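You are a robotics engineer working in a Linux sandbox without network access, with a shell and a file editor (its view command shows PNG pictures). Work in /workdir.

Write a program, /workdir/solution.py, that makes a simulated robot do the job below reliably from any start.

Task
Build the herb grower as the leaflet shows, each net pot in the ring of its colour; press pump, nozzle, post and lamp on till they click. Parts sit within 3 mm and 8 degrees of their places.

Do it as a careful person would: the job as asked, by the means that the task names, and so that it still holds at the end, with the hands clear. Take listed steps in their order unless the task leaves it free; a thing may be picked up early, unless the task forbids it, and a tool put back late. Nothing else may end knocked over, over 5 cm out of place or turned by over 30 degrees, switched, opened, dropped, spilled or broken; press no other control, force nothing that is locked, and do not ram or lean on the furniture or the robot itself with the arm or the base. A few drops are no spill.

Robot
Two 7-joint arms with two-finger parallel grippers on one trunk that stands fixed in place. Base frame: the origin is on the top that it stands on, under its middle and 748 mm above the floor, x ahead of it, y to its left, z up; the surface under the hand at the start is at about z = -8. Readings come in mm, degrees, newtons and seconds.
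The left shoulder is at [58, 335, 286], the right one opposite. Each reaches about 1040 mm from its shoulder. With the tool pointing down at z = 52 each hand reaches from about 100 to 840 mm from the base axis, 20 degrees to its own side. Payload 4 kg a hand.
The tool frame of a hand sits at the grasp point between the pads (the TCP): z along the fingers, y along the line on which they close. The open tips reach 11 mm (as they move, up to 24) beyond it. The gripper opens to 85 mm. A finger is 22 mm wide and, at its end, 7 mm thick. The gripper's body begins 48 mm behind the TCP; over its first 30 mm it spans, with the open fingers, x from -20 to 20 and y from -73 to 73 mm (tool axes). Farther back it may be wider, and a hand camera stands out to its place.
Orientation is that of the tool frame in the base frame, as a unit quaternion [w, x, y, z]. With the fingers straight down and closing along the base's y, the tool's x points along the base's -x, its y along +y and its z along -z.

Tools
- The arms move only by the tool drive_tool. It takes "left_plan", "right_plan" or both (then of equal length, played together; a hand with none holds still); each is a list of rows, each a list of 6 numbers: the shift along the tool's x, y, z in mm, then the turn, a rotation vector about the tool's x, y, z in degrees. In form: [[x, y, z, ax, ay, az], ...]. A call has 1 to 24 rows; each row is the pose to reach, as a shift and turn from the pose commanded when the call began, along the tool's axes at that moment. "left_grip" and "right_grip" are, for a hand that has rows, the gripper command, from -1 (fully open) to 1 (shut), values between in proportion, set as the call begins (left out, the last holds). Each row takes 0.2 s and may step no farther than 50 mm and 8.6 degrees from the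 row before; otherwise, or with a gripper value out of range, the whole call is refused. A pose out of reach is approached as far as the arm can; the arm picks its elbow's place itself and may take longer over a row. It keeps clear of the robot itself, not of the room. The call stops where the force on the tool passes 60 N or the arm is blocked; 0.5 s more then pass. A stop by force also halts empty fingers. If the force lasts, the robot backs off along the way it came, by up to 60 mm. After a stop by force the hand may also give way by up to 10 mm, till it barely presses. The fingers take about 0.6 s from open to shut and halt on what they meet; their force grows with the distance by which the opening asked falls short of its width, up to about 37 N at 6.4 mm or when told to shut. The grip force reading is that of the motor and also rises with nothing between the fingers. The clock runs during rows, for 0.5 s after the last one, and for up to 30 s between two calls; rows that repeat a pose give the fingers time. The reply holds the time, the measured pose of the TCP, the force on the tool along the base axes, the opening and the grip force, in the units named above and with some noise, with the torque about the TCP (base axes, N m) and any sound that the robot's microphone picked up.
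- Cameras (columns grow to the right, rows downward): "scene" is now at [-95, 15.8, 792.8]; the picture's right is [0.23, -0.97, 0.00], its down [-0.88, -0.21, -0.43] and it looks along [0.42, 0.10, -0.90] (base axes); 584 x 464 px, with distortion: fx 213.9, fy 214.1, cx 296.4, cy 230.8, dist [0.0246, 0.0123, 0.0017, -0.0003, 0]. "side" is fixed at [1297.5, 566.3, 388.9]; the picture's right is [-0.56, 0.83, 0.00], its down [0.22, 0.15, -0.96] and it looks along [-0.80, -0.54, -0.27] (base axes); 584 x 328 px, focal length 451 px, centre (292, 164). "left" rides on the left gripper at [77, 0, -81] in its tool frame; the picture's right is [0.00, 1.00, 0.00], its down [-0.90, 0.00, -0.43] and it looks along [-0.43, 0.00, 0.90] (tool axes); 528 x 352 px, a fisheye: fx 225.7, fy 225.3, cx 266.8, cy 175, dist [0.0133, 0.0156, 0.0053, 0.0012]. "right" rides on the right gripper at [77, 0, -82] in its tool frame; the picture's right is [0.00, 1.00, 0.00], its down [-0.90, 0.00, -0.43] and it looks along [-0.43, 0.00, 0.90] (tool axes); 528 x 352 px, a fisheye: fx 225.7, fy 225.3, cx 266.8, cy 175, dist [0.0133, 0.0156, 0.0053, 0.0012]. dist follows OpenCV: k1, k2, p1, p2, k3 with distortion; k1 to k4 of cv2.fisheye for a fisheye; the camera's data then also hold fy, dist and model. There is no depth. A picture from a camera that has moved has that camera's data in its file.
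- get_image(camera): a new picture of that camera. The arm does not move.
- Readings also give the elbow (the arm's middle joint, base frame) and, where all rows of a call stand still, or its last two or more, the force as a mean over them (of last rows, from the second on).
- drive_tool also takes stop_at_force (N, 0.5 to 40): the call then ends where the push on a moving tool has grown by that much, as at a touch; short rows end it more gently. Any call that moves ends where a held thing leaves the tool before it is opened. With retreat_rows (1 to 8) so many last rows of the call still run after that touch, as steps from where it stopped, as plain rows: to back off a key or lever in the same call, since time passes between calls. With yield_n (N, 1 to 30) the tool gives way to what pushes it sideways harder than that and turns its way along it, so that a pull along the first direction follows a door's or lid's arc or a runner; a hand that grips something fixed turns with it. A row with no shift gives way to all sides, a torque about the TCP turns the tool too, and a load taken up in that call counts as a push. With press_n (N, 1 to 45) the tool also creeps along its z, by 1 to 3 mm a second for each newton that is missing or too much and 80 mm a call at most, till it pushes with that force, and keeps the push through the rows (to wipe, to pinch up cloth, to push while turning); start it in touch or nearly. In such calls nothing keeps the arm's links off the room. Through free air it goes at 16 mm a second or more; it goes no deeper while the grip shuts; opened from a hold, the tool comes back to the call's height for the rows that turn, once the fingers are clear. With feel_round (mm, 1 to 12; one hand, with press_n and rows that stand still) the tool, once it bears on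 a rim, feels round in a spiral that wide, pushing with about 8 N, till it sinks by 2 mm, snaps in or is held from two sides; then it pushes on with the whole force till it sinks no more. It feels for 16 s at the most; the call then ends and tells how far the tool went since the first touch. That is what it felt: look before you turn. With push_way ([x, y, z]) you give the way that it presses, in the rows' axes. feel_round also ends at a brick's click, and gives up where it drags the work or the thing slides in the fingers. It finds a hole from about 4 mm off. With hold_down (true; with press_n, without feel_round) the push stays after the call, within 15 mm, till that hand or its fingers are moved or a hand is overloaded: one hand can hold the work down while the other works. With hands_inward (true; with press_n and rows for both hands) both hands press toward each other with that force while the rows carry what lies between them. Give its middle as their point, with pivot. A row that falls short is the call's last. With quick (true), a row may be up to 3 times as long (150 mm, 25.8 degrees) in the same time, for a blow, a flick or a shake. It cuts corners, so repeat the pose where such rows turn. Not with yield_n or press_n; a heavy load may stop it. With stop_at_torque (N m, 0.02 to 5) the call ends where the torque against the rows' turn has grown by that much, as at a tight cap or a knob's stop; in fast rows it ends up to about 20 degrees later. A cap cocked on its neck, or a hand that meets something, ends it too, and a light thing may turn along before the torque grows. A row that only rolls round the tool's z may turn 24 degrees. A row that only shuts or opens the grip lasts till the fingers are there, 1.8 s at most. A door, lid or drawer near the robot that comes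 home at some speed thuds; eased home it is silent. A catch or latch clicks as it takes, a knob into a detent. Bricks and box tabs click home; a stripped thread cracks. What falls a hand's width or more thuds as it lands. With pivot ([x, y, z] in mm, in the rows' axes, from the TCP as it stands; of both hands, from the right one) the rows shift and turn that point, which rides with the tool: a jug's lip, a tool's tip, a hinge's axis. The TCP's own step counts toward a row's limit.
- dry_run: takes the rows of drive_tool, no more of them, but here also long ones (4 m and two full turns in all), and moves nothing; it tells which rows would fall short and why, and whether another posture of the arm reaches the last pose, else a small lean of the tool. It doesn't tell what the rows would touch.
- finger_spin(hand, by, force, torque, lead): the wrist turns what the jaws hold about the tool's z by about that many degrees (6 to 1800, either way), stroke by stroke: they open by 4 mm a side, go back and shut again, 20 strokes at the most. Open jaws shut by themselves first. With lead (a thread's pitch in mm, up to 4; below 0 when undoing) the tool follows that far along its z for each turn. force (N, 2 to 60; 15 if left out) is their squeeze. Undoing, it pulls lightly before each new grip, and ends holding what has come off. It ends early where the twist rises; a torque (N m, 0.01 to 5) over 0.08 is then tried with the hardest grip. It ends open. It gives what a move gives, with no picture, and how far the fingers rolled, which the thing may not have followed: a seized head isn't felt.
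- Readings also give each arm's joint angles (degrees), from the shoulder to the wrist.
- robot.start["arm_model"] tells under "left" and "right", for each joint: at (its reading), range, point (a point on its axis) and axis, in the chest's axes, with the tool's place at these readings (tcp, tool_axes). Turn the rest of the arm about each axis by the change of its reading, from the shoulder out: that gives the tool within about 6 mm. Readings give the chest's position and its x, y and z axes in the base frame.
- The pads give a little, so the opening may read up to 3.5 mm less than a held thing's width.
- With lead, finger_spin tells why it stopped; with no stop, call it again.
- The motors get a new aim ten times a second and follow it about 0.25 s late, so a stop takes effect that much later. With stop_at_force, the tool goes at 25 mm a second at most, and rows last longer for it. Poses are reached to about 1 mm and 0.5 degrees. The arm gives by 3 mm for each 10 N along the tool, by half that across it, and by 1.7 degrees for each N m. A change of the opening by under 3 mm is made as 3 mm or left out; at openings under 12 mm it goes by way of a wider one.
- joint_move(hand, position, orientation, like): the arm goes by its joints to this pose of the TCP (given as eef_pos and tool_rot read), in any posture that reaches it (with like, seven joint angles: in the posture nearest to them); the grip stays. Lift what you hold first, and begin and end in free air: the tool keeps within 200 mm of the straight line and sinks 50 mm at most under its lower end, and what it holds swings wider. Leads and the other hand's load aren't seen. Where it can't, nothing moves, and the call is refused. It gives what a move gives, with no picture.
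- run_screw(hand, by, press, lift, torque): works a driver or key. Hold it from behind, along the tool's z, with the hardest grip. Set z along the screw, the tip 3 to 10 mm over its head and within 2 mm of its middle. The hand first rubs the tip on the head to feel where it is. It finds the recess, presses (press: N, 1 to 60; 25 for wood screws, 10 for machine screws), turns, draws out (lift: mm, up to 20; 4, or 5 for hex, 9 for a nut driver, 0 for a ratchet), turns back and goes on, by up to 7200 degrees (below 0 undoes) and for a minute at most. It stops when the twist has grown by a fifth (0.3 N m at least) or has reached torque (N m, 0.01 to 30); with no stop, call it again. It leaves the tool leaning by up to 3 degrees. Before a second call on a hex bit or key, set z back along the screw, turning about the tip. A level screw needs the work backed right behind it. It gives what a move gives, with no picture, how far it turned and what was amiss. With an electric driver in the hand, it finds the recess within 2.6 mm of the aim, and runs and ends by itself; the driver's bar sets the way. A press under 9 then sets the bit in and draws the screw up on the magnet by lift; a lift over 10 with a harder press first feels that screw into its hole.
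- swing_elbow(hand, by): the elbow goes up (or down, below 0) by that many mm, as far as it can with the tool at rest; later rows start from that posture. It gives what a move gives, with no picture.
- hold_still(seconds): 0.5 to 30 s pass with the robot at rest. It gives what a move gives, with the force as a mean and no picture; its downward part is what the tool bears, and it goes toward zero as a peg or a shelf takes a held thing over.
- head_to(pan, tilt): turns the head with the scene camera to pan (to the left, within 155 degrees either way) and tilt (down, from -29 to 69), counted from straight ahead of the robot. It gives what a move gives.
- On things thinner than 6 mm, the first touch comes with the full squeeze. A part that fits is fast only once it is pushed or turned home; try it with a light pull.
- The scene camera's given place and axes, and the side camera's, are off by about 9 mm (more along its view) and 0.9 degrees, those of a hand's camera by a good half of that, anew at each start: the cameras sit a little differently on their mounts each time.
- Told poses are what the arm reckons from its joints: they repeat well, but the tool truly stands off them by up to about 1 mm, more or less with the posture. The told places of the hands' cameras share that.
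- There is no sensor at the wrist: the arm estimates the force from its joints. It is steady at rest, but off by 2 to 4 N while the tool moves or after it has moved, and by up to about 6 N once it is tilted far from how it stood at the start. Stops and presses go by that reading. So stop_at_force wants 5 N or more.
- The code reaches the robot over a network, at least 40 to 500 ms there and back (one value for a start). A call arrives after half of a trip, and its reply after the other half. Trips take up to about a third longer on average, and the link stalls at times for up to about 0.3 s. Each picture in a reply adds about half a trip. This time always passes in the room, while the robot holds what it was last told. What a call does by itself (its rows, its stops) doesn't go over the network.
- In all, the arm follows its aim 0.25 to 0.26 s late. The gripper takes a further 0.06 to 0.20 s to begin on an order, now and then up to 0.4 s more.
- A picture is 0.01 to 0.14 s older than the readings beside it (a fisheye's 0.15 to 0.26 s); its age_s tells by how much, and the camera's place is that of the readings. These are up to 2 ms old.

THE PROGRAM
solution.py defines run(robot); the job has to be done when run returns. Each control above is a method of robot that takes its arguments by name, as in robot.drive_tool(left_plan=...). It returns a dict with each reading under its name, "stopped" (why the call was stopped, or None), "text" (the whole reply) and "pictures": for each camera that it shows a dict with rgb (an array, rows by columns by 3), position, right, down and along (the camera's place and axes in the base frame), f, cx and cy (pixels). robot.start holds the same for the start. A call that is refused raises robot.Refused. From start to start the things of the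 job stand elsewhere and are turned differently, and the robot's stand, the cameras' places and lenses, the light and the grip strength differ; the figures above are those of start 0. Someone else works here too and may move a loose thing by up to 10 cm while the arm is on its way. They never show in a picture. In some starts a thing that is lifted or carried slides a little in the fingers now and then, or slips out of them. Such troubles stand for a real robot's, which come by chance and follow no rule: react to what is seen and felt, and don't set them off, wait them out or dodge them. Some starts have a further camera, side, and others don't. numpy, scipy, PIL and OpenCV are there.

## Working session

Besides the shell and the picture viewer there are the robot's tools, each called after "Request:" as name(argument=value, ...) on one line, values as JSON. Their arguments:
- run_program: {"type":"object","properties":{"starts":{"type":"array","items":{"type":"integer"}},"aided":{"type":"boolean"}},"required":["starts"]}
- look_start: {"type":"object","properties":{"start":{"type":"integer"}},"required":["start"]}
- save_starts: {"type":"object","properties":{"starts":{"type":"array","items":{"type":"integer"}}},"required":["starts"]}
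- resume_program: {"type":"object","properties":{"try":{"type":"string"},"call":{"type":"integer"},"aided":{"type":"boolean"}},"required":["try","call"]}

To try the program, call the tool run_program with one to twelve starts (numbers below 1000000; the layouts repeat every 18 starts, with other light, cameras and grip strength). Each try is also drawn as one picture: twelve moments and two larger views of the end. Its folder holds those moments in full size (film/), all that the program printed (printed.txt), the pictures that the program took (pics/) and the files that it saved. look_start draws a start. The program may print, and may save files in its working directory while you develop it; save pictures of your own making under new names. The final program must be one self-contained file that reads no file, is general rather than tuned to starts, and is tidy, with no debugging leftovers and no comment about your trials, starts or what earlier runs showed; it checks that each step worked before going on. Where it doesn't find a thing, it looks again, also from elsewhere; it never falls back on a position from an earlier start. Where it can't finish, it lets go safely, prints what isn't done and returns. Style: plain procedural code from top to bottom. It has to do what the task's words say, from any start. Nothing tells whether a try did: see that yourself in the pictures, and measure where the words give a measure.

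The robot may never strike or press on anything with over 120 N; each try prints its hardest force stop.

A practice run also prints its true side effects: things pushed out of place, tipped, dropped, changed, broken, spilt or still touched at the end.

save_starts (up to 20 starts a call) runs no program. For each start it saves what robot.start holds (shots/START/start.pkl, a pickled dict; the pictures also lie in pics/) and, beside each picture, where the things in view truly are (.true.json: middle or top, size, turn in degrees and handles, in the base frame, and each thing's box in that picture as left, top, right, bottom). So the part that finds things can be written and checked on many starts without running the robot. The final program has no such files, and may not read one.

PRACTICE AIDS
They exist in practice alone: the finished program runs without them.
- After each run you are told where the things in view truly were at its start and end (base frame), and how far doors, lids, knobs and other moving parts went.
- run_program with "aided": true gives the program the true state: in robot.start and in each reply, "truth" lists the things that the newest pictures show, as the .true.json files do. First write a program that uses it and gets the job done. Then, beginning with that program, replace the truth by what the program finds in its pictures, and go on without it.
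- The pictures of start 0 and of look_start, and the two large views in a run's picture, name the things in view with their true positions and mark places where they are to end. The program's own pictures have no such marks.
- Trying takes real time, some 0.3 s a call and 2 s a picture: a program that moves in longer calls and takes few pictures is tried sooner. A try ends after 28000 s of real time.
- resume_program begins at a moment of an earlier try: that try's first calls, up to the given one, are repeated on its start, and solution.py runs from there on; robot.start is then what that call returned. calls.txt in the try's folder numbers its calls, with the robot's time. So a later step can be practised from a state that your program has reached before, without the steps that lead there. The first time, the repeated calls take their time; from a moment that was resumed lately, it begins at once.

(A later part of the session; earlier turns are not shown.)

View /workdir/v/a.png

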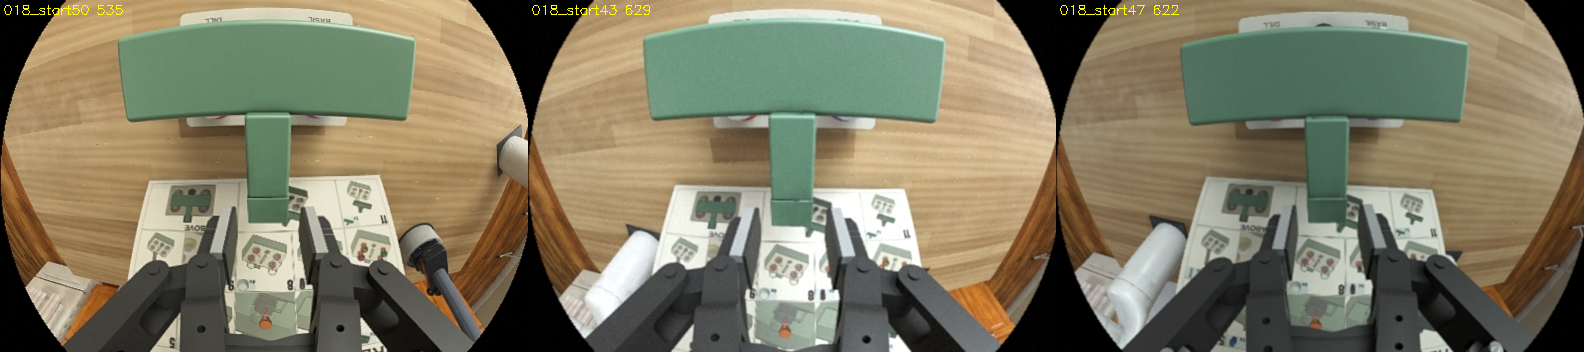

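```bash
cd /workdir && cat src/a_geometry.py src/b_models.py src/c_motion.py
```

```text
"""Builds the herb grower of the leaflet.

Every part has a small solid model. The hand cameras find the parts by colour and fit the
models to the edges in their pictures. Each step then plans a grip that clears the
neighbours, measures the held part against its seat, sets it in by touch and looks at the
result. Lengths are in mm, angles in degrees, poses are 4 x 4 matrices in the base frame.
"""
from contextlib import suppress
from types import SimpleNamespace

import cv2
import numpy as np
from numpy.linalg import inv, norm
from scipy import ndimage
from scipy.optimize import linear_sum_assignment
from scipy.spatial.transform import Rotation

world = SimpleNamespace()       # the robot, its last reply and all that is known of the scene
UP = np.array([0.0, 0.0, 1.0])


# ---------------------------------------------------------------- geometry

def unit(v):
    return v / np.maximum(norm(v, axis=-1, keepdims=True), 1e-9)


def dot(a, b):
    return (a * b).sum(-1)


def angle(a, b):
    return np.degrees(np.arccos(np.clip(dot(a, b), -1, 1)))


def frame(position=(0, 0, 0), rotation=np.eye(3)):
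    pose = np.eye(4)
    pose[:3, :3], pose[:3, 3] = rotation, position
    return pose


def turn(axis, degrees):
    return frame(rotation=Rotation.from_euler(axis, degrees, degrees=True).as_matrix())


def apply(pose, points):
    return np.asarray(points, float) @ pose[:3, :3].T + pose[:3, 3]


def raised(pose, height):
    return frame(height * UP) @ pose


def nudged(pose, step):
    """The pose shifted by step[:3] and turned about its origin by step[3:] (radians)."""
    return frame(pose[:3, 3] + step[:3], Rotation.from_rotvec(step[3:]).as_matrix() @ pose[:3, :3])


def apart(a, b):
    return norm(a[:3, 3] - b[:3, 3])


def alike(a, b, within):
    """Whether poses agree within so many mm, with a degree counted as 1.5 mm."""
    return norm((a - b)[..., :3, :] * (60, 60, 60, 1), axis=(-2, -1)) < within


def swing_between(a, b):
    """The shortest turn from direction a to direction b, as a rotation vector."""
    return unit(np.cross(a, b)) * np.radians(angle(a, b))


def pointing(position, yaw, tilt=0):
    """A tool pose with the fingers down and the camera's side toward yaw, tilted that way."""
    return frame(position) @ turn('z', yaw) @ turn('x', 180) @ turn('y', tilt)


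def grid(*axes):
    return np.stack(np.meshgrid(*axes, indexing='ij'), -1).reshape(-1, len(axes)).astype(float)


# ---------------------------------------------------------------- models of the parts

def outline(level, at):
    """The corners of a level: (z, radius), (z, half x, half y) or these and a shift in y."""
    if len(level) == 2:
        turns = np.arange(24) * np.pi / 12
        corners = 1.005 * level[1] * np.c_[np.cos(turns), np.sin(turns)]
    else:
        corners = np.array([[1, -1], [1, 1], [-1, 1], [-1, -1]]) * level[1:3] + (0, sum(level[3:]))
    return np.c_[corners + at, np.full(len(corners), level[0])]


def body(colour, levels, at=(0, 0), rims=None, sides=True):
    """A stack of convex slices. Its edges are the rims of the levels and the upright sides."""
    corners = np.array([outline(level, at) for level in levels])
    following = np.roll(corners, -1, 1)
    along = following - corners
    normals = unit(np.cross(along[:-1] + along[1:], np.diff(corners, axis=0)))
    lid = np.broadcast_to(UP, corners[:1].shape)
    faces = np.r_[-lid, normals, lid]
    edges = np.stack([corners, following, faces[:-1], faces[1:]], 2)
    edges = edges if rims is None else edges[list(rims)]
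    if sides:
        edges = np.r_[edges, np.stack([corners[:-1], corners[1:], np.roll(normals, 1, 1), normals], 2)]
    solids = [np.r_[np.c_[n, dot(n, c)], [[0, 0, -1, -low[0]], [0, 0, 1, high[0]]]]
              for n, c, low, high in zip(normals, corners, levels, levels[1:]) if high[0] > low[0]]
    hubs = np.broadcast_to(corners.mean(1, keepdims=True), corners.shape)
    skin = []
    for across, up in [(0.5, 0.5)] if len(levels[0]) == 2 else grid((0.15, 0.5, 0.85), (0.25, 0.75)):
        rings = np.r_[hubs[:1], corners + across * along, hubs[-1:]]
        skin.append(np.stack([rings[:-1] + up * np.diff(rings, axis=0), faces], 2))
    return SimpleNamespace(colour=colour, edges=edges.reshape(-1, 4, 3), solids=solids, line=0,
                           skin=np.reshape(skin, (-1, 2, 3)), corners=corners.reshape(-1, 3))


def mark(colour, level, at=(0, 0), line=0):
    """A flat outline that faces up: a step in colour, or a bright (1) or dark (-1) line."""
    corners = outline(level, at)
    up = np.broadcast_to(UP, corners.shape)
    return SimpleNamespace(colour=colour, solids=[], line=line, corners=corners,
                           edges=np.stack([corners, np.roll(corners, -1, 0), up, up / 2], 1),
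                           skin=np.stack([corners, up], 1))


def shape(pieces, spacing=2, luma=1.0, tint=None):
    """Joins pieces to a model.

    luma is how much brightness counts beside hue at its edges. With tint, only its outline
    is used, where that mix of red, green and blue drops.
    """
    edges = np.concatenate([piece.edges for piece in pieces])
    counts = np.maximum(1, np.round(norm(edges[:, 1] - edges[:, 0], axis=1) / spacing)).astype(int)
    along = np.concatenate([(np.arange(count) + 0.5) / count for count in counts])[:, None]
    start, end, left, right = np.moveaxis(np.repeat(edges, counts, 0), 1, 0)
    lines = np.concatenate([[piece.line] * len(piece.edges) for piece in pieces])
    corners = np.concatenate([piece.corners for piece in pieces])
    centre = (corners.min(0) + corners.max(0)) / 2
    radius = norm(corners - centre, axis=1).max()
    colours = dict.fromkeys(piece.colour for piece in pieces if piece.colour)
    return SimpleNamespace(
        points=start + (end - start) * along, tangents=unit(end - start), left=left, right=right,
        sharp=dot(left, right) < 0.6, line=np.repeat(lines, counts), luma=luma, tint=tint,
        solids=[solid for piece in pieces for solid in piece.solids],
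        bulk=[solid for p in pieces if p.colour in (None, pieces[0].colour) for solid in p.solids],
        skins={c: np.concatenate([p.skin for p in pieces if p.colour == c]) for c in colours},
        corners=corners, centre=centre, radius=radius, large=radius > 50)


POT_COLOURS = ('purple', 'red', 'green', 'yellow')
RINGS = ((-60, 35), (60, 35), (-60, -27), (60, -27))
FLOAT_AT, FILTER_AT, CAP_AT, POST_AT = (0, 44), (-37.5, 0), (0, -36), (0, 85)
FLOOR, DECK_SEAT, DECK_TOP = 4, 61, 72

SHAPES = {
    'leaflet': shape([body('white', [(2, 210, 1), (259, 210, 1, 148)]),
                      body(None, [(0, 200, 95, 100), (250, 200, 20, 170)], rims=(), sides=False)], 10),
    'tank': shape([body('teal', [(0, 100, 70), (FLOOR, 100, 70)], rims=(), sides=False),
                   body('teal', [(0, 16.5, 14), (61.5, 16.5, 14)], POST_AT),
                   body(None, [(0, 16.5), (24.2, 16.5)], FLOAT_AT, rims=(), sides=False),
                   body(None, [(0, 37, 19.5), (10, 37, 19.5)], (-12.5, 0), rims=(), sides=False),
                   mark(None, (24.4, 16), FLOAT_AT, 1), mark(None, (11.3, 23, 18), line=1),
                   mark(None, (61.5, 14.8, 11.9), POST_AT, 1)]
                  + [body('teal', [(0, x, y), (67.4, x, y)], (s * (100 - x), s * (70 - y)), sides=False)
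                     for x, y in ((100, 1.5), (1.5, 70)) for s in (-1, 1)], 4, tint=(-2.5, 2.5, 0)),
    'deck': shape([body('white', [(7, 100, 70), (11, 100, 70)], rims=(1,), sides=False),
                   body(None, [(0, 96, 66), (7, 96, 66)], rims=(), sides=False),
                   body('teal', [(11, 5, 19.5), (27, 5, 19.5)], (0, 6.4)),
                   mark(None, (11, 5.5), FLOAT_AT), mark(None, (11, 12.7), CAP_AT)]
                  + [mark(None, (11, 15.7), at) for at in RINGS]
                  + [mark(None, (11, 24.4), at, -1) for at in RINGS], 4),
    'lamp': shape([body('teal', [(0, 85, 25), (14.4, 85, 25)], (0, -82)),
                   body('teal', [(6.6, 12, 24), (21.1, 12, 24)], (0, -33.5)),
                   body('teal', [(0, 12.2, 9.6), (22.4, 12.2, 9.6)])], 3, 0.3),
    'post': shape([body('metal', [(0, 13, 10), (177, 13, 10)]),
                   body('dark', [(177, 9, 6), (193.6, 9, 6)])], 3),
    'pump': shape([body('dark', [(0, 21, 16), (30.6, 21, 16)]), body('dark', [(30.6, 4.5), (43.5, 4.5)]),
                   mark(None, (43.5, 2.6))]),
    'filter': shape([body('blue', [(0, 9, 17), (32, 9, 17)])]),
    'nozzle': shape([body('orange', [(0, 9.1), (14.8, 9.1), (14.8, 14), (22.6, 14)])]),
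    'cap': shape([body('dark', [(0, 11.5), (7.9, 12), (7.9, 17), (19.5, 17)])]),
    'float': shape([body('white', [(0, 12), (3, 13.4), (21.6, 13.4), (21.6, 3.1), (66, 3.1)]),
                    body('red', [(66, 4), (80, 4)])]),
    'pellet': shape([body('brown', [(0, 8.5), (24, 11.4), (50.7, 11.3)])]),
    'dome': shape([body('white', [(0, 21.1), (19.4, 21), (26.1, 19.5), (31, 12.3)])], 2, 0.5),
    **{colour + ' pot': shape([body(colour, [(0, 12), (31.6, 15.3), (31.6, 20.9), (34.7, 20.9),
                                             (34.7, 17.3), (42.4, 17.3), (43.8, 16.1)]),
                               mark(None, (43.8, 13.1))]) for colour in POT_COLOURS}}


def tip_reach(gap):
    """How far the finger tips stand beyond the TCP at this opening."""
    return np.sqrt(57.5 ** 2 - (gap / 2 - 5.7) ** 2) - 33.1


def hand_boxes(gap):
    """The hand as boxes in the tool frame: the ranges of x, y and z. The pads come first."""
    g, t = gap / 2, tip_reach(gap)
    finger = [(11, g, g + 7.5, t - 38, t), (7, g + 7.5, g + 12.5, t - 40, t - 6),
              (19.5, g, g + 14, t - 62, t - 38), (13.5, g, g + 32, t - 62, t - 44)]
    boxes = [[(-x, x), sorted((s * near, s * far)), (back, front)]
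             for x, near, far, back, front in finger for s in (-1, 1)]
    return boxes + [[(-20, 20), (-56 - g / 2.5, 56 + g / 2.5), (-100, -52)],
                    [(-45, 45), (-45, 45), (-150, -72)], [(35, 102), (-25, 25), (-125, -68)],
                    [(-62, 55), (-55, 55), (-360, -135)]]


def fingers_shape(gap):
    """What the hand's own camera sees of it. Only the pads' far edges and tips serve as edges."""
    model = shape([body(None, [(level, np.ptp(x) / 2, np.ptp(y) / 2) for level in z],
                        (np.mean(x), np.mean(y)), rims=(1,) if number < 2 else (), sides=number < 2)
                   for number, (x, y, z) in enumerate(hand_boxes(gap)[:9])], tint=(-1, 0, 1))
    model.left[model.points[:, 0] > 5] = 0
    return model


def entry(solids, starts, ends, grow=0.0):
    """The share of each line from start to end at which it enters a solid; inf if it doesn't."""
    first = np.full(len(ends), np.inf)
    for planes in solids:
        outside = starts @ planes[:, :3].T - planes[:, 3] - grow
        nearing = (starts - ends) @ planes[:, :3].T + 1e-9
        crossing = outside / nearing
        enters = np.where(nearing > 0, crossing, 0).max(1, initial=0)
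        leaves = np.where(nearing < 0, crossing, 1).min(1, initial=1)
        first = np.where(enters < leaves, np.minimum(first, enters), first)
    return first


def tops(solids, pose, places):
    """The height of the solids' top over each place (x, y); -inf beside them."""
    starts, ends = [apply(inv(pose), np.c_[places, np.full(len(places), z)]) for z in (500, -500)]
    return 500 - 1000 * entry(solids, starts, ends)


def middle(thing):
    return apply(thing.pose, SHAPES[thing.kind].centre)


# ---------------------------------------------------------------- arms

SIDES = {'left': 1, 'right': -1}
UPPER_ARM, FOREARM, WRIST_TO_TCP = 420.8, 314.4, 309.5


def note(reply):
    """Keeps the newest readings, and counts the joints that have clicked and not come off again."""
    world.reply = reply
    heard = str(reply.get('heard'))
    world.clicks += heard.count('snap') - heard.count('pop')


def tool_pose(hand):
    w, x, y, z = world.reply[hand + '_tool_rot']
    return frame(world.reply[hand + '_eef_pos'], Rotation.from_quat([x, y, z, w]).as_matrix())


def opening(hand):
    return world.reply[hand + '_finger_gap']


def force(hand):
    return np.array(world.reply[hand + '_force'], float)


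def posture(hand, poses):
    """How the arm stands at these tool poses with its elbow up."""
    shoulder = np.array([60, 330 * SIDES[hand], 286.0])
    x, y, z, tcp = np.moveaxis(np.asarray(poses)[..., :3, :], -1, 0)
    wrist = tcp - WRIST_TO_TCP * z
    span, way = norm(wrist - shoulder, axis=-1), unit(wrist - shoulder)
    reach = np.clip(span, 120, 734)[..., None]
    along = (UPPER_ARM ** 2 - FOREARM ** 2 + reach ** 2) / (2 * reach)
    side = unit(np.cross(UP, way))
    elbow = shoulder + along * way + np.sqrt(UPPER_ARM ** 2 - along ** 2) * np.cross(way, side)
    fore = unit(wrist - elbow)
    return SimpleNamespace(
        span=span, shoulder=shoulder, elbow=elbow, wrist=wrist, bend=angle(fore, z),
        out=norm((wrist - shoulder)[..., :2], axis=-1),
        heading=np.degrees(np.arctan2(way[..., 1], way[..., 0])),
        flank=np.degrees(np.arctan2(dot(z, side), dot(z, np.cross(side, fore)))),
        roll=-np.degrees(np.arctan2(dot(fore, y), dot(fore, x))))


def strain(hand, poses):
    """0 where the arm stands at ease, 1 and more where it comes too near a limit."""
    arm = posture(hand, poses)
    return np.max([(arm.span - 660) / 62, (340 - arm.span) / 60, (220 - arm.out) / 90,
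                   (arm.bend - 98) / 13, (32 - arm.bend) / 15, (abs(arm.flank) - 80) / 40,
                   (abs(arm.roll) - 105) / 52], axis=0).clip(0)


def glide(hand, start, end, step=45):
    """Rows from pose to pose, turning the way round that the wrist allows."""
    swings = [swing_between(-UP, pose[:3, 2]) for pose in (start, end)]
    xs = [Rotation.from_rotvec(-s).apply(pose[:3, 0]) for s, pose in zip(swings, (start, end))]
    first, last = [np.degrees(np.arctan2(x[1], x[0])) for x in xs]
    ways = []
    for extra in (0, -360, 360):
        spin = (last - first + 180) % 360 - 180 + extra
        turning = abs(spin) + np.degrees(norm(swings[1] - swings[0]))
        count = int(max(apart(start, end) / step, turning / 8.3)) + 1
        parts = np.r_[np.arange(0.5, count), count] / count
        rows = [nudged(pointing(start[:3, 3], first + spin * f),
                       np.r_[(end - start)[:3, 3] * f, swings[0] * (1 - f) + swings[1] * f])
                for f in parts]
        if extra == 0 and turning < 15 and apart(start, end) < 200:
            return rows
        roll = world.reply[hand + '_joint angles'][6] * SIDES[hand]
        roll = np.unwrap(np.r_[roll, posture(hand, rows).roll], period=360)
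        ways.append((max(abs(roll[-1]), 180), rows))
    return min(ways, key=lambda way: way[0])[1]


def drive(hand, poses, gap=None, **options):
    """Plays the poses as rows, with the fingers set to gap. False if the call was stopped."""
    if gap is not None:
        options[hand + '_grip'] = float(np.clip(1 - gap / 42.5, -1, 1))
    start = tool_pose(hand)
    for first in range(0, len(poses), 24):
        steps = inv(start) @ np.array(poses[first:first + 24])
        rows = np.c_[steps[:, :3, 3], Rotation.from_matrix(steps[:, :3, :3]).as_rotvec(degrees=True)]
        note(world.robot.drive_tool(**{hand + '_plan': rows.tolist()}, **options))
        if world.reply['stopped']:
            return False
        start = start @ steps[-1]
    return True


def move(hand, pose, gap=None, step=45):
    """A straight move through free air that ends at rest. True if the tool got there."""
    return drive(hand, glide(hand, tool_pose(hand), pose, step) + [pose], gap) and alike(tool_pose(hand), pose, 8)


def move_exactly(hand, pose, gap=None):
    """A move with what is left over trimmed off. The arm aims in whole millimetres."""
    move(hand, pose, gap, 20)
    rest = np.round((pose - tool_pose(hand))[:3, 3] * (0.9, 0.9, 0))
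    if 0 < norm(rest) < 8:
        drive(hand, 2 * [frame(rest) @ tool_pose(hand)])
    return alike(tool_pose(hand), pose, 5)


def set_fingers(hand, gap):
    drive(hand, [tool_pose(hand)], gap)


def twisted(hand):
    """Whether shoulder or wrist is turned the other way round from what posture() expects."""
    joints = world.reply[hand + '_joint angles']
    heading = posture(hand, tool_pose(hand)).heading
    return abs(joints[0] + SIDES[hand] * heading) > 85 or abs(joints[4]) > 150 or joints[5] < 0


def lift_elbow(hand):
    """Brings the elbow back to the top of its circle, where posture() expects it."""
    off = posture(hand, tool_pose(hand)).elbow - world.reply[hand + '_elbow']
    if norm(off) > 70 and off[2] > 4:
        with suppress(world.robot.Refused):
            note(world.robot.swing_elbow(hand=hand, by=float(off[2] + 15)))
```

```bash
cd /workdir && cat src/d_edges.py
```

```text
# ---------------------------------------------------------------- pictures and model fitting

WOOD = np.array([165.0, 133.0, 100.0])      # pictures are balanced so that the table has this colour
COLOURS = {     # hue, saturation and value after balancing
    'teal': ((85, 180), (0.11, 0.55), (10, 400)), 'green': ((80, 140), (0.36, 2), (25, 400)),
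    'blue': ((195, 240), (0.3, 2), (25, 400)), 'purple': ((255, 320), (0.25, 2), (20, 400)),
    'red': ((-20, 13), (0.4, 2), (30, 400)), 'yellow': ((38, 62), (0.55, 2), (40, 400)),
    'orange': ((16, 33), (0.55, 2), (110, 999)), 'brown': ((10, 25.5), (0.2, 0.6), (20, 140)),
    'dark': ((-99, 400), (-1, 0.24), (-99, 105)), 'white': ((-99, 400), (-1, 0.22), (105, 400)),
    'metal': ((-99, 400), (-1, 0.25), (75, 400)), 'wood': ((24, 40), (0.2, 0.53), (50, 400))}


def make_view(hand, picture, tool, gap):
    axes = Rotation.from_matrix(np.array([picture[k] for k in ('right', 'down', 'along')]).T)
    view = SimpleNamespace(
        hand=hand, rgb=np.asarray(picture['rgb'], np.float32), tool=tool, gap=gap, colours={},
        told=frame(picture['position'], axes.as_matrix()), fingers=fingers_shape(gap),
        focal=np.array([picture['f'], picture['fy']]), dist=np.r_[1, picture['dist']][::-1],
        centre=np.array([picture['cx'], picture['cy']]) - 0.5, light=WOOD[1], loads=[])
    pixels = project(view, grid(range(100, 620, 15), range(-500, 500, 15), [world.table]))
    rgb = sample(view.rgb, pixels[None])
    hue, saturation, value = cv2.cvtColor(rgb, cv2.COLOR_RGB2HSV)[0].T
    wood = in_picture(view, pixels) & (abs(hue - 32) < 16) & (abs(saturation - 0.37) < 0.2) & (value > 60)
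    if wood.sum() > 30:
        table = np.median(rgb[0, wood], axis=0)
        view.light = table[1]
        world.casts[hand].append(table / table[1])
    return view


def take_view(hand):
    picture = world.robot.get_image(camera=hand)['pictures'][hand]
    view = make_view(hand, picture, tool_pose(hand), opening(hand))
    if world.held[hand]:
        view.loads = [(SHAPES[world.held[hand].thing.kind], view.tool @ world.held[hand].pose)]
    return view


def balanced(view):
    """The picture as hue, saturation and value, free of the camera's cast and exposure."""
    cast = np.median(world.casts[view.hand] or [WOOD / WOOD[1]], axis=0)
    rgb = cv2.GaussianBlur(view.rgb, (0, 0), 0.7) * np.float32(WOOD / cast / view.light)
    hsv = cv2.cvtColor(rgb, cv2.COLOR_RGB2HSV)
    hsv[..., 0] = (hsv[..., 0] + 30) % 360 - 30
    return hsv


def colour_map(view, colour):
    """How well each pixel fits the colour, from 0 to 255."""
    if not view.colours:
        channels = cv2.split(balanced(view))
        for name, ranges in COLOURS.items():
            fits = [np.minimum(c - low, high - c) / soft
                    for c, (low, high), soft in zip(channels, ranges, (6, 0.1, 30))]
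            view.colours[name] = np.uint8(255 * (np.min(fits, axis=0) + 0.5).clip(0, 1))
        view.colours['dark'] = np.minimum(view.colours['dark'], 255 - view.colours['teal'])
    return view.colours[colour]


def camera(view):
    return view.told @ world.mount[view.hand]


def project(view, points):
    local = apply(inv(camera(view)), points)
    aside = np.hypot(local[..., :1], local[..., 1:2]) + 1e-9
    off_axis = np.arctan2(aside, local[..., 2:])
    return local[..., :2] * (off_axis * np.polyval(view.dist, off_axis ** 2) / aside) * view.focal + view.centre


def in_picture(view, pixels):
    inside = ((pixels > 5) & (pixels < np.array(view.rgb.shape[1::-1]) - 6)).all(-1)
    return inside & (norm(pixels - view.centre, axis=-1) < 1.09 * view.focal[0])


def sample(image, pixels, method=cv2.INTER_LINEAR):
    return cv2.remap(image, np.asarray(pixels, np.float32), None, method)


def shade(view, points, colour):
    return sample(colour_map(view, colour), project(view, points)[None])[0] / 255


def unhidden(view, points, others):
    """Which points the camera sees past its own fingers and the other things."""
    eye = camera(view)[:3, 3]
    seen = in_picture(view, project(view, points))
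    rays = unit(points - eye)
    for model, pose in [(view.fingers, view.tool)] + view.loads + [(SHAPES[o.kind], o.pose) for o in others]:
        toward = apply(pose, model.centre) - eye
        near = seen & (toward @ toward - (rays @ toward) ** 2 < (model.radius + 2) ** 2)
        if near.any():
            back = inv(pose)
            seen[near] = np.isinf(entry(model.solids, apply(back, eye), apply(back, points[near]), 1.2))
    return seen


def visible_edges(model, pose, view, others):
    """The numbers of the edge points that show in the view. others=None: nothing hides them."""
    eye = apply(inv(pose), camera(view)[:3, 3])
    toward = unit(eye - model.points)
    left, right = dot(toward, model.left), dot(toward, model.right)
    outer = (model.line == 0) & (model.tint is not None)
    index = np.flatnonzero((left * right < 0) | (model.sharp & ~outer & (np.minimum(left, right) > 0.08)))
    ends = (model.points - 200 * outer[:, None] * toward)[index]
    index = index[np.isinf(entry(model.solids, eye, ends, -0.1))]
    return index if others is None else index[unhidden(view, apply(pose, model.points[index]), others)]


def find_edges(model, pose, view, index, reach):
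    """Looks across each edge point, up to reach pixels far, for the edge in the picture."""
    points = apply(pose, model.points[index])
    pixels = project(view, points + np.r_[np.zeros((1, 3)), 0.1 * np.eye(3)][:, None])
    slopes = 10 * (pixels[1:] - pixels[0])
    along = unit(np.einsum('jni,nj->ni', slopes, model.tangents[index] @ pose[:3, :3].T))
    across = along[:, ::-1] * (1, -1)
    gain = np.einsum('ni,jni->nj', across, slopes)
    outward = np.sign(dot(gain, (model.left + model.right)[index] @ pose[:3, :3].T))
    steps = np.arange(-reach - 2.5, reach + 2.6, 0.5)
    spots = pixels[0][:, None] + steps[:, None] * across[:, None]
    rgb = sum(sample(view.rgb, spots + k * along[:, None], cv2.INTER_CUBIC) for k in (-0.7, 0.7)) / 2
    change = (rgb[:, 5:-3] - rgb[:, 3:-5]) / 2 + (rgb[:, 6:-2] - rgb[:, 2:-6]) / 4
    if model.tint is None:
        strength = norm(change - (1 - model.luma) * change.mean(2, keepdims=True), axis=2) / model.luma ** 0.5
    else:
        strength = -outward[:, None] * (change @ model.tint)
    grey = rgb.sum(2)
    ridge = (2 * grey[:, 4:-4] + grey[:, 3:-5] + grey[:, 5:-3]
             - grey[:, :-8] - grey[:, 1:-7] - grey[:, 8:] - grey[:, 7:-1]) / 8
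    line = model.line[index, None]
    strength = np.where(line, line * ridge, strength).clip(0)
    before, at, after, steps = strength[:, :-2], strength[:, 1:-1], strength[:, 2:], steps[5:-5]
    merit = ((at >= before) & (at > after)) * np.sqrt(at) * np.exp(-0.85 * (steps / reach) ** 2)
    best = np.arange(len(index)), merit.argmax(1)
    before, at, after, found = before[best], at[best], after[best], merit[best] > 0
    offset = steps[best[1]] + 0.25 * (before - after) / np.minimum(before - 2 * at + after, -1e-6)
    return SimpleNamespace(points=points, gain=gain, offset=offset * found,
                           weight=found * at ** 2 / (at ** 2 + 10 ** 2),
                           swell=outward * (norm(model.right[index], axis=1) > 0.9))


def trusted(edges, reach):
    return edges.weight / (1 + (edges.offset / (0.4 * reach)) ** 2) ** 2


def fit(kind, pose, views, others, spread, reaches=(4, 3, 2, 2), axes=np.eye(3)):
    """Moves the pose till the model's edges lie on those in the views.

    spread tells how far it may be off along and about the axes, in mm and degrees.
    """
    model = SHAPES[kind]
    hub = frame(model.centre)
    prior = np.diag(np.r_[spread[:3], np.radians(spread[3:]), 0.3].clip(1e-5) ** -2.0)
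    indices = [visible_edges(model, pose, view, others) for view in views]
    total = np.zeros(7)
    for reach in reaches:
        matrix, vector = prior.copy(), -prior @ total
        for view, index in zip(views, indices):
            if len(index) > 4:
                edges = find_edges(model, pose, view, index, reach)
                turning = np.cross(edges.points - apply(pose, model.centre), edges.gain)
                rows = np.c_[edges.gain @ axes, turning @ axes, edges.swell]
                weighted = rows.T * trusted(edges, reach) * min(3, 150 / len(index))
                matrix, vector = matrix + weighted @ rows, vector + weighted @ (edges.offset - total[6] * edges.swell)
        step = np.linalg.solve(matrix, vector)
        total += step
        pose = nudged(pose @ hub, np.r_[axes @ step[:3], axes @ step[3:6]]) @ inv(hub)
    return pose


def calibrate(views, things, reaches):
    """Fits the cameras' mounts, the table's height and the things on it to all views at once."""
    sights = []
    for view in views:
        pads = SimpleNamespace(pose=view.tool)
        sights.append((view, None, pads, view.fingers, visible_edges(view.fingers, view.tool, view, None)))
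        for number, thing in enumerate(things):
            model = SHAPES[thing.kind]
            sights.append((view, number, thing, model, visible_edges(model, thing.pose, view, besides(thing))))
    spread = np.r_[np.tile([4, 4, 7, 0.01, 0.01, 0.01], 2), 20, np.tile([20, 20, 0.1], len(things))]
    total = np.zeros(len(spread))
    for reach in reaches:
        matrix, vector = np.diag(spread ** -2.0), -total / spread ** 2
        for view, number, thing, model, index in sights:
            if len(index) < 8:
                continue
            edges, eye = find_edges(model, thing.pose, view, index, reach), camera(view)
            columns = np.arange(6) + 6 * list(SIDES).index(view.hand)
            rows = -np.c_[edges.gain @ eye[:3, :3], np.cross(edges.points - eye[:3, 3], edges.gain) @ eye[:3, :3]]
            if number is not None:
                columns = np.r_[columns, 13 + 3 * number + np.arange(2), 12, 15 + 3 * number]
                rows = np.c_[rows, edges.gain, np.cross(edges.points - thing.pose[:3, 3], edges.gain)[:, 2]]
            weighted = rows.T * trusted(edges, reach) * (0.3 if number is None else 1)
            matrix[np.ix_(columns, columns)] += weighted @ rows
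            vector[columns] += weighted @ edges.offset
        step = np.linalg.solve(matrix, vector)
        total += step
        for hand, change in zip(SIDES, step[:12].reshape(2, 6)):
            world.mount[hand] = world.mount[hand] @ nudged(frame(), change)
        world.table += step[12]
        for thing, (x, y, yaw) in zip(things, step[13:].reshape(-1, 3)):
            thing.pose = nudged(thing.pose, np.array([x, y, step[12], 0, 0, yaw]))


def calibrate_by_fingers(views):
    """A first correction of each mount, from the pads against the blend of all backgrounds."""
    for hand in SIDES:
        own, results = [view for view in views if view.hand == hand], []
        blend = SimpleNamespace(**{**vars(own[0]), 'rgb': np.median([view.rgb for view in own], axis=0)})
        for shift in grid((0, -9, 9), (0, -9, 9), (0, -12, 12)):
            world.mount[hand] = frame(shift)
            calibrate([blend], [], (16, 16, 12, 8, 5, 3))
            index = visible_edges(blend.fingers, blend.tool, blend, None)
            edges = find_edges(blend.fingers, blend.tool, blend, index, 3)
            results.append((trusted(edges, 3).mean() - 0.002 * norm(world.mount[hand][:3, 3]), world.mount[hand]))
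        world.mount[hand] = max(results, key=lambda result: result[0])[1]


def besides(*things):
    """All things whose place is known, but for these."""
    return [t for t in world.things if t.pose is not None and not any(t is other for other in things)]
```

```bash
cd /workdir && cat src/e_find.py
```

```text
# ---------------------------------------------------------------- finding the parts

CELL = 3
MAP_X, MAP_Y = np.arange(0, 1044, CELL), np.arange(-660, 756, CELL)
ROUND = ('nozzle', 'cap', 'float', 'pellet', 'dome', 'pot')
RESTS = {       # the ways in which a part can rest other than upright, as turns about its own axes
    'pump': [('x', 90), ('y', 90), ('x', 132), ('y', 142)], 'post': [('x', 90), ('y', 90)],
    'filter': [('y', 90), ('x', 90)], 'nozzle': [('y', 72), ('y', 90), ('y', 180)],
    'cap': [('y', 90), ('y', 57), ('y', 180)], 'float': [('y', 92)], 'pellet': [('y', 88), ('y', 180)],
    'dome': [('y', 90), ('y', 180)], 'pot': [('y', 74), ('y', 180)], 'lamp': [('x', 90), ('x', 172)]}
NESTING = ({'pellet', 'pot'}, {'pellet', 'dome'}, {'nozzle', 'pump'})
ON_TABLE = np.array([8, 8, 0, 0, 0, 15])
ANYHOW = np.array([8, 8, 4, 6, 6, 15])
FAINT, SEEN, PLAIN = 0.25, 0.38, 0.55       # grades of a match


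def family(kind):
    return kind.split()[-1]


def rests(kind):
    return [frame()] + [turn(*way) for way in RESTS.get(family(kind), [])]


def resting(kind, attitude, place, floor):
    """The pose of a part that is turned so, with its middle over place, standing on floor."""
    model = SHAPES[kind]
    x, y = np.asarray(place) - apply(attitude, model.centre)[:2]
    return frame((x, y, floor - apply(attitude, model.corners)[:, 2].min())) @ attitude


def match(kind, pose, views, others, wary=False):
    """How well edges and colours in the views bear out the pose, from 0 to 1; None if hidden.

    With wary, the more of it is hidden the lower the mark, down to 0.
    """
    model = SHAPES[kind]
    marks, ways, shades, whole = [], [], {colour: [0.55] * 3 for colour in model.skins}, [0]
    for view in views:
        index = visible_edges(model, pose, view, None)
        whole.append(len(index))
        index = index[unhidden(view, apply(pose, model.points[index]), others)]
        if len(index) < 5:
            continue
        edges = find_edges(model, pose, view, index, 2)
        slack = np.hypot(0.7, 0.5 * norm(edges.gain, axis=1))
        marks += list(edges.weight * np.exp(-0.5 * (edges.offset / slack) ** 2))
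        ways += list(unit(edges.gain[:, :2]))
        eye = apply(inv(pose), camera(view)[:3, 3])
        for colour, skin in model.skins.items():
            points = skin[dot(unit(eye - skin[:, 0]), skin[:, 1]) > 0.4, 0]
            points = apply(pose, points[np.isinf(entry(model.solids, eye, points, -0.1))])
            points = points[unhidden(view, points, others)]
            if len(points) and (colour != 'metal' or abs(pose[2, 2]) < 0.7):
                shades[colour] += list(np.maximum(shade(view, points, colour), 0.35 - 0.35 * shade(view, points, 'wood')))
    if len(marks) < max(8, 0.2 * max(whole)):
        return 0 if wary else None
    ways, ballast = np.array(ways), 5 * np.eye(2)       # edges of every direction have to agree
    share = np.linalg.det((ways.T * marks) @ ways + np.mean(marks) * ballast) / np.linalg.det(ways.T @ ways + ballast)
    share *= min(1, 2 * len(marks) / sum(whole)) if wary else 1
    return float(np.sqrt(share) * min(1, np.mean([np.mean(values) for values in shades.values()]) / 0.6))


def outlet_turned(pose, views, others):
    """The pump looks alike from four sides. Turns its pose to the side on which the outlet shows."""
    hub, box = frame((0, 0, 15.3)), SHAPES['pump'].solids[:1]
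    choices = []
    for quarter in range(0, 360, 90):
        twin = pose @ hub @ turn('x', quarter) @ inv(hub)
        tip = apply(twin, grid([0], [0], (35, 37, 39, 41)))
        marks = 2 * [-1 if twin[2, 2] < -0.9 else 0.25 if quarter == 0 else 0.1 + 0.1 * twin[2, 2]]
        for view in views:
            eye = camera(view)[:3, 3]
            beside = np.isinf(entry(box, apply(inv(twin), eye), apply(inv(twin), 2 * tip - eye), 1))
            aside = 8.5 * unit(np.cross(twin[:3, 2], tip - eye))
            rgb = np.log(sample(view.rgb, project(view, np.array([tip, tip - aside, tip + aside]))) + 8)
            left, right = (rgb[1:] - rgb[0]) @ (3 * np.eye(3) - 0.8)
            contrast = (norm(left + right, axis=1) - norm(left - right, axis=1)) / 2
            marks += list(contrast[beside & unhidden(view, tip, others)])
        choices.append((np.mean(marks), twin))
    return max(choices, key=lambda choice: choice[0])[1]


def overhead(views, height):
    """For each colour a map of how well the views agree on it at this height."""
    others, size = besides(), (len(MAP_X), len(MAP_Y))
    points = grid(MAP_X[::4] + 1.5 * CELL, MAP_Y[::4] + 1.5 * CELL, [height])
    sums, weights = {colour: np.zeros(size, np.float32) for colour in COLOURS}, 0.05
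    for view in views:
        weight = unhidden(view, points, others) * (400 / norm(points - camera(view)[:3, 3], axis=1)) ** 3
        coarse = np.float32(np.c_[project(view, points), weight]).reshape(size[0] // 4, -1, 3)
        fine = cv2.resize(coarse, size[::-1])
        pixels, weight = fine[..., :2].copy(), fine[..., 2].copy()
        weights = weights + weight
        for colour in sums:
            sums[colour] += weight * sample(colour_map(view, colour), pixels)
    return {colour: total / weights / 255 for colour, total in sums.items()}


def guesses(kind, attitude, floor, views, maps, count):
    """Poses at which the part's footprint fills a patch of its colour, at count places at most."""
    model = SHAPES[kind]
    half = int(model.radius / CELL) + 9
    steps = CELL * np.arange(-half, half + 1)
    top = tops(model.bulk, resting(kind, attitude, (0, 0), 0), grid(steps, steps)).reshape(len(steps), -1)
    inside = np.isfinite(top)
    rim = ndimage.binary_dilation(inside, iterations=8 if model.large else 4) & ~inside
    stencil = np.float32(inside / inside.sum() - rim / rim.sum())
    colour, height = next(iter(model.skins)), min(0.6 * np.percentile(top[inside], 90), 32)
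    if kind == 'post' and attitude[2, 2] > 0.9:     # its sides mirror the table, so it is told by its tenon
        colour, height = 'dark', 186
    height = 8 * round((floor + height) / 8)
    if height not in maps:
        maps[height] = overhead(views, height)
    layer = maps[height][colour] ** (3 if inside.sum() > 300 else 1.5)
    spins = family(kind) in ROUND and abs(attitude[2, 2]) > 0.99
    yaws = np.arange(0, 360, 360 if spins else 5 if model.large else 15)
    scores = np.zeros((len(yaws), *layer.shape), np.uint8)
    for score, yaw in zip(scores, yaws):
        turned = ndimage.rotate(stencil, yaw, reshape=False, order=1)
        score[:] = 255 * cv2.filter2D(layer, -1, turned, borderType=cv2.BORDER_CONSTANT).clip(0, 1)
    poses, near = [], int(0.6 * model.radius / CELL)
    for _ in range(count):
        corner = np.array(np.unravel_index(scores.argmax(), scores.shape)[1:]).clip(near) - near
        patch = scores[:, corner[0]:corner[0] + 2 * near + 1, corner[1]:corner[1] + 2 * near + 1]
        least = max(30, 0.8 * patch.max())
        while patch.max() > least:
            k, i, j = np.unravel_index(patch.argmax(), patch.shape)
            place = MAP_X[corner[0] + i], MAP_Y[corner[1] + j]
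            poses.append(resting(kind, turn('z', yaws[k]) @ attitude, place, floor))
            patch[abs((yaws - yaws[k] + 180) % 360 - 180) < 40] = 0
        patch[:] = 0
    return poses


def nearest_views(views, point, count):
    showing = [view for view in views if unhidden(view, point[None], [])[0]]
    return sorted(showing, key=lambda view: norm(camera(view)[:3, 3] - point))[:count]


def jiggled(hubs, size, radius):
    """The poses, each shifted and turned at random by about size mm at that radius."""
    steps = world.chance.normal(0, size, (len(hubs), 6))
    hubs = np.array(hubs)
    hubs[:, :3, 3] += steps[:, :3] / 2
    hubs[:, :3, :3] = Rotation.from_rotvec(steps[:, 3:] / radius).as_matrix() @ hubs[:, :3, :3]
    return hubs


def colour_fits(kind, centre, views):
    """Poses of any attitude near the centre at which the part has its colour in all views."""
    model, steps = SHAPES[kind], np.arange(-24, 25)
    colour, cell = next(iter(model.skins)), (model.radius + 30) / 24
    slabs = (centre + cell * grid(steps, steps, steps)).reshape(7, -1, 3)
    fill = np.mean([[np.where(unhidden(view, slab, besides()), shade(view, slab, colour), 0.5) for slab in slabs]
                    for view in views], axis=0) * (slabs[..., 2] > world.table)
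    fill = fill.reshape(49, 49, 49) ** 2
    probes = np.c_[0.9 * (world.chance.permutation(model.points)[:100] - model.centre), np.ones(100)]
    hubs = np.array([frame(rotation=r) for r in Rotation.from_quat(world.chance.normal(size=(300, 4))).as_matrix()])
    scores = np.zeros(len(hubs))
    for size in np.geomspace(14, 1, 90):
        trials = jiggled(hubs, size, model.radius)
        marks = ndimage.map_coordinates(fill, np.moveaxis(trials[:, :3] @ probes.T, 1, 0) / cell + 24, order=1)
        better = marks.mean(1) > scores
        hubs[better], scores[better] = trials[better], marks.mean(1)[better]
    return list(frame(centre) @ hubs[np.argsort(-scores)[:120:3]] @ frame(-model.centre))


def leaning(kind, pose, views):
    """The match and pose of a part near this pose, if it may lean on things in any way."""
    model = SHAPES[kind]
    starts = [] if model.large else colour_fits(kind, apply(pose, model.centre), views)
    best = match(kind, pose, views, besides(), True), pose
    for _ in range(len(starts) + 40):
        hub = frame(model.centre)
        pose = starts.pop() if starts else jiggled([best[1] @ hub], 8, model.radius)[0] @ inv(hub)
        for reaches in (6, 4, 3), (3, 2, 2):
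            pose = fit(kind, pose, views, besides(), np.array([5, 5, 5, 20, 20, 20]), reaches)
        score = match(kind, pose, views, besides(), True)
        if score > best[0] + 0.02:
            best = score, pose
    return best


def on_table(point, slack=CELL):
    return world.table_top[np.ix_(abs(MAP_X - point[0]) < slack, abs(MAP_Y - point[1]) < slack)].any()


def possible(kind, pose, heights):
    """Whether a thing could be there: over the table, borne by something and not inside another."""
    points = apply(pose, SHAPES[kind].points)
    core = (points + points.mean(0)) / 2
    if kind in ('leaflet', 'tank', 'deck'):
        return points[:, 0].mean() > 100
    for other in besides():
        pair = {family(kind), family(other.kind)}
        if 'deck' not in pair and 'tank' not in pair and pair not in NESTING:
            local = apply(inv(other.pose), core)
            if np.isfinite(entry(SHAPES[other.kind].solids, local, local)).mean() > 0.1:
                return False
    return on_table(core.mean(0), 25) and sunk(heights, points) > -6


def right_way_up(kind, pose, views, others):
    """Picks among the poses that look almost or wholly alike."""
    if kind == 'filter' and pose[2, 2] < -0.1:
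        return pose @ frame(2 * SHAPES[kind].centre) @ turn('x', 180)
    return outlet_turned(pose, views, others) if kind == 'pump' else pose


def candidates_for(kind, count, views, maps, falls, hints):
    """Fitted poses at which a part may be, each with its match and the views that show it."""
    model, starts, candidates = SHAPES[kind], list(hints), []
    for number, attitude in enumerate(rests(kind)):
        usual = number == 0 or (kind in ('pump', 'post') and number < 3)
        for floor in ([0, DECK_SEAT] if kind == 'deck' else [0, 8, DECK_TOP]) if falls else [0] if usual else []:
            starts += guesses(kind, attitude, world.table + floor, views, maps, count)
    for start in starts:
        near = views if kind == 'leaflet' else nearest_views(views, apply(start, model.centre), 6)
        for reaches in [(5, 3), (12, 8, 6, 4)][:1 + model.large] if len(near) > 1 else []:
            pose = fit(kind, start, near, besides(), ON_TABLE, reaches)
            pose = fit(kind, pose, near, besides(), ANYHOW if falls else ON_TABLE, (4, 3, 2, 2))
            candidates.append((match(kind, pose, near, besides(), True), pose, near))
    return sorted(candidates, key=lambda candidate: -candidate[0])


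def find(kinds, views, upset=False):
    """Looks in the views for those things of these kinds whose place is not known.

    With upset they may lie in any way, also in the tank, on other parts or in a seat.
    """
    maps = {}
    for kind in dict.fromkeys(kinds):
        missing, hints = [thing for thing in lost() if thing.kind == kind], []
        if not missing:
            continue
        heights, falls = widened(height_map(besides()), 3), upset and kind not in ('tank', 'leaflet')
        for pose in [thing.last_pose for thing in missing if upset]:
            hints += [pose, raised(pose, sunk(heights, apply(pose, SHAPES[kind].points)))]
        hints += [place(seat) for seat in world.steps
                  if upset and family(seat.kind) == family(kind) and seat.base.pose is not None]
        candidates = candidates_for(kind, len(missing) + 2, views, maps, falls, hints)
        for thing in missing:
            candidates = [c for c in candidates if possible(kind, c[1], heights)]
            leaders = candidates[:1]
            if falls and leaders:
                rivals = [c for c in candidates if apart(c[1], leaders[0][1]) > 50 and leaders[0][0] < PLAIN]
                leaders += [(*leaning(kind, pose, near), near) for _, pose, near in leaders + rivals[:1]]
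            for _, pose, near in leaders[:] if kind in ('tank', 'deck') else []:    # much alike from both sides
                starts = round_about(pose) + round_about(pose @ turn('z', 180))
                leaders.append((*best_fit(kind, starts, near, besides(), ON_TABLE, enough=1), near))
            thing.mark, pose, near = max((c for c in leaders if c[0] and possible(kind, c[1], heights)),
                                         key=lambda c: c[0], default=(0, None, None))
            if thing.mark > (SEEN if falls else FAINT):
                set_pose(thing, right_way_up(kind, pose, near, besides()))


def round_about(pose):
    return [frame(shift) @ pose for shift in grid((0, -7, 7), (0, -7, 7), [0])]


def best_fit(kind, starts, views, others, spread, axes=np.eye(3), enough=PLAIN):
    """The match and pose of the best fit; the other starts are tried if the first isn't enough."""
    best = None, starts[0]
    for number, start in enumerate(starts):
        pose = fit(kind, start, views, others, spread, (6, 4, 3, 2, 2), axes)
        score = match(kind, pose, views, others)
        if number == 0 and (score is None or score > enough):
            return score, pose
        if number == 0 or (score or 0) > best[0] + 0.05:
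            best = score, pose
    return best


def track(thing, views, spread=(3, 3, 0, 0, 0, 4)):
    """Follows a thing that is near its last place. Returns the match, which is 1 if it is hidden."""
    score, pose = best_fit(thing.kind, round_about(thing.pose), views, besides(thing), np.array(spread))
    if score is not None and score > SEEN:
        thing.mark = score
        set_pose(thing, right_way_up(thing.kind, pose, views, besides(thing)))
    return 1 if score is None else score


def set_pose(thing, pose):
    """Notes where a thing is (None: unknown), and with it all that is built onto it."""
    thing.pose = pose
    if pose is not None:
        thing.last_pose = pose
    for other in world.things:
        if other.seat and other.seat.base is thing:
            set_pose(other, None if pose is None else pose @ other.seat.pose)


def place(seat):
    return seat.base.pose @ seat.pose


def named(kind):
    return next(thing for thing in world.things if thing.kind == kind)


def grower():
    """The part by which the grower is followed: the tank, and the deck once that covers it."""
    return named('deck') if named('tank').seat else named('tank')


def lost():
    held = [load.thing for load in world.held.values() if load]
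    return [t for t in world.things if t.pose is None and not t.seat and not any(t is h for h in held)]


def ring_colours(views):
    """The colour that is printed round each hole of the deck."""
    deck, hues = named('deck'), []
    for at in RINGS:
        ring, plate = [apply(deck.pose, outline((11, radius), at)) for radius in (24.4, 19.5)]
        ratios = [np.ones(3)]
        for view in nearest_views(views, middle(deck), 5):
            on, off = [sample(view.rgb, project(view, points)[None])[0] + 9 for points in (ring, plate)]
            ratios += list((on / off)[unhidden(view, ring, besides(deck))])
        hues.append(cv2.cvtColor(np.float32([[np.median(ratios, axis=0)]]), cv2.COLOR_RGB2HSV)[0, 0, 0])
    misfit = np.subtract.outer(hues, [np.mean(COLOURS[colour][0]) for colour in POT_COLOURS])
    return [POT_COLOURS[k] for k in linear_sum_assignment(abs((misfit + 180) % 360 - 180))[1]]
```

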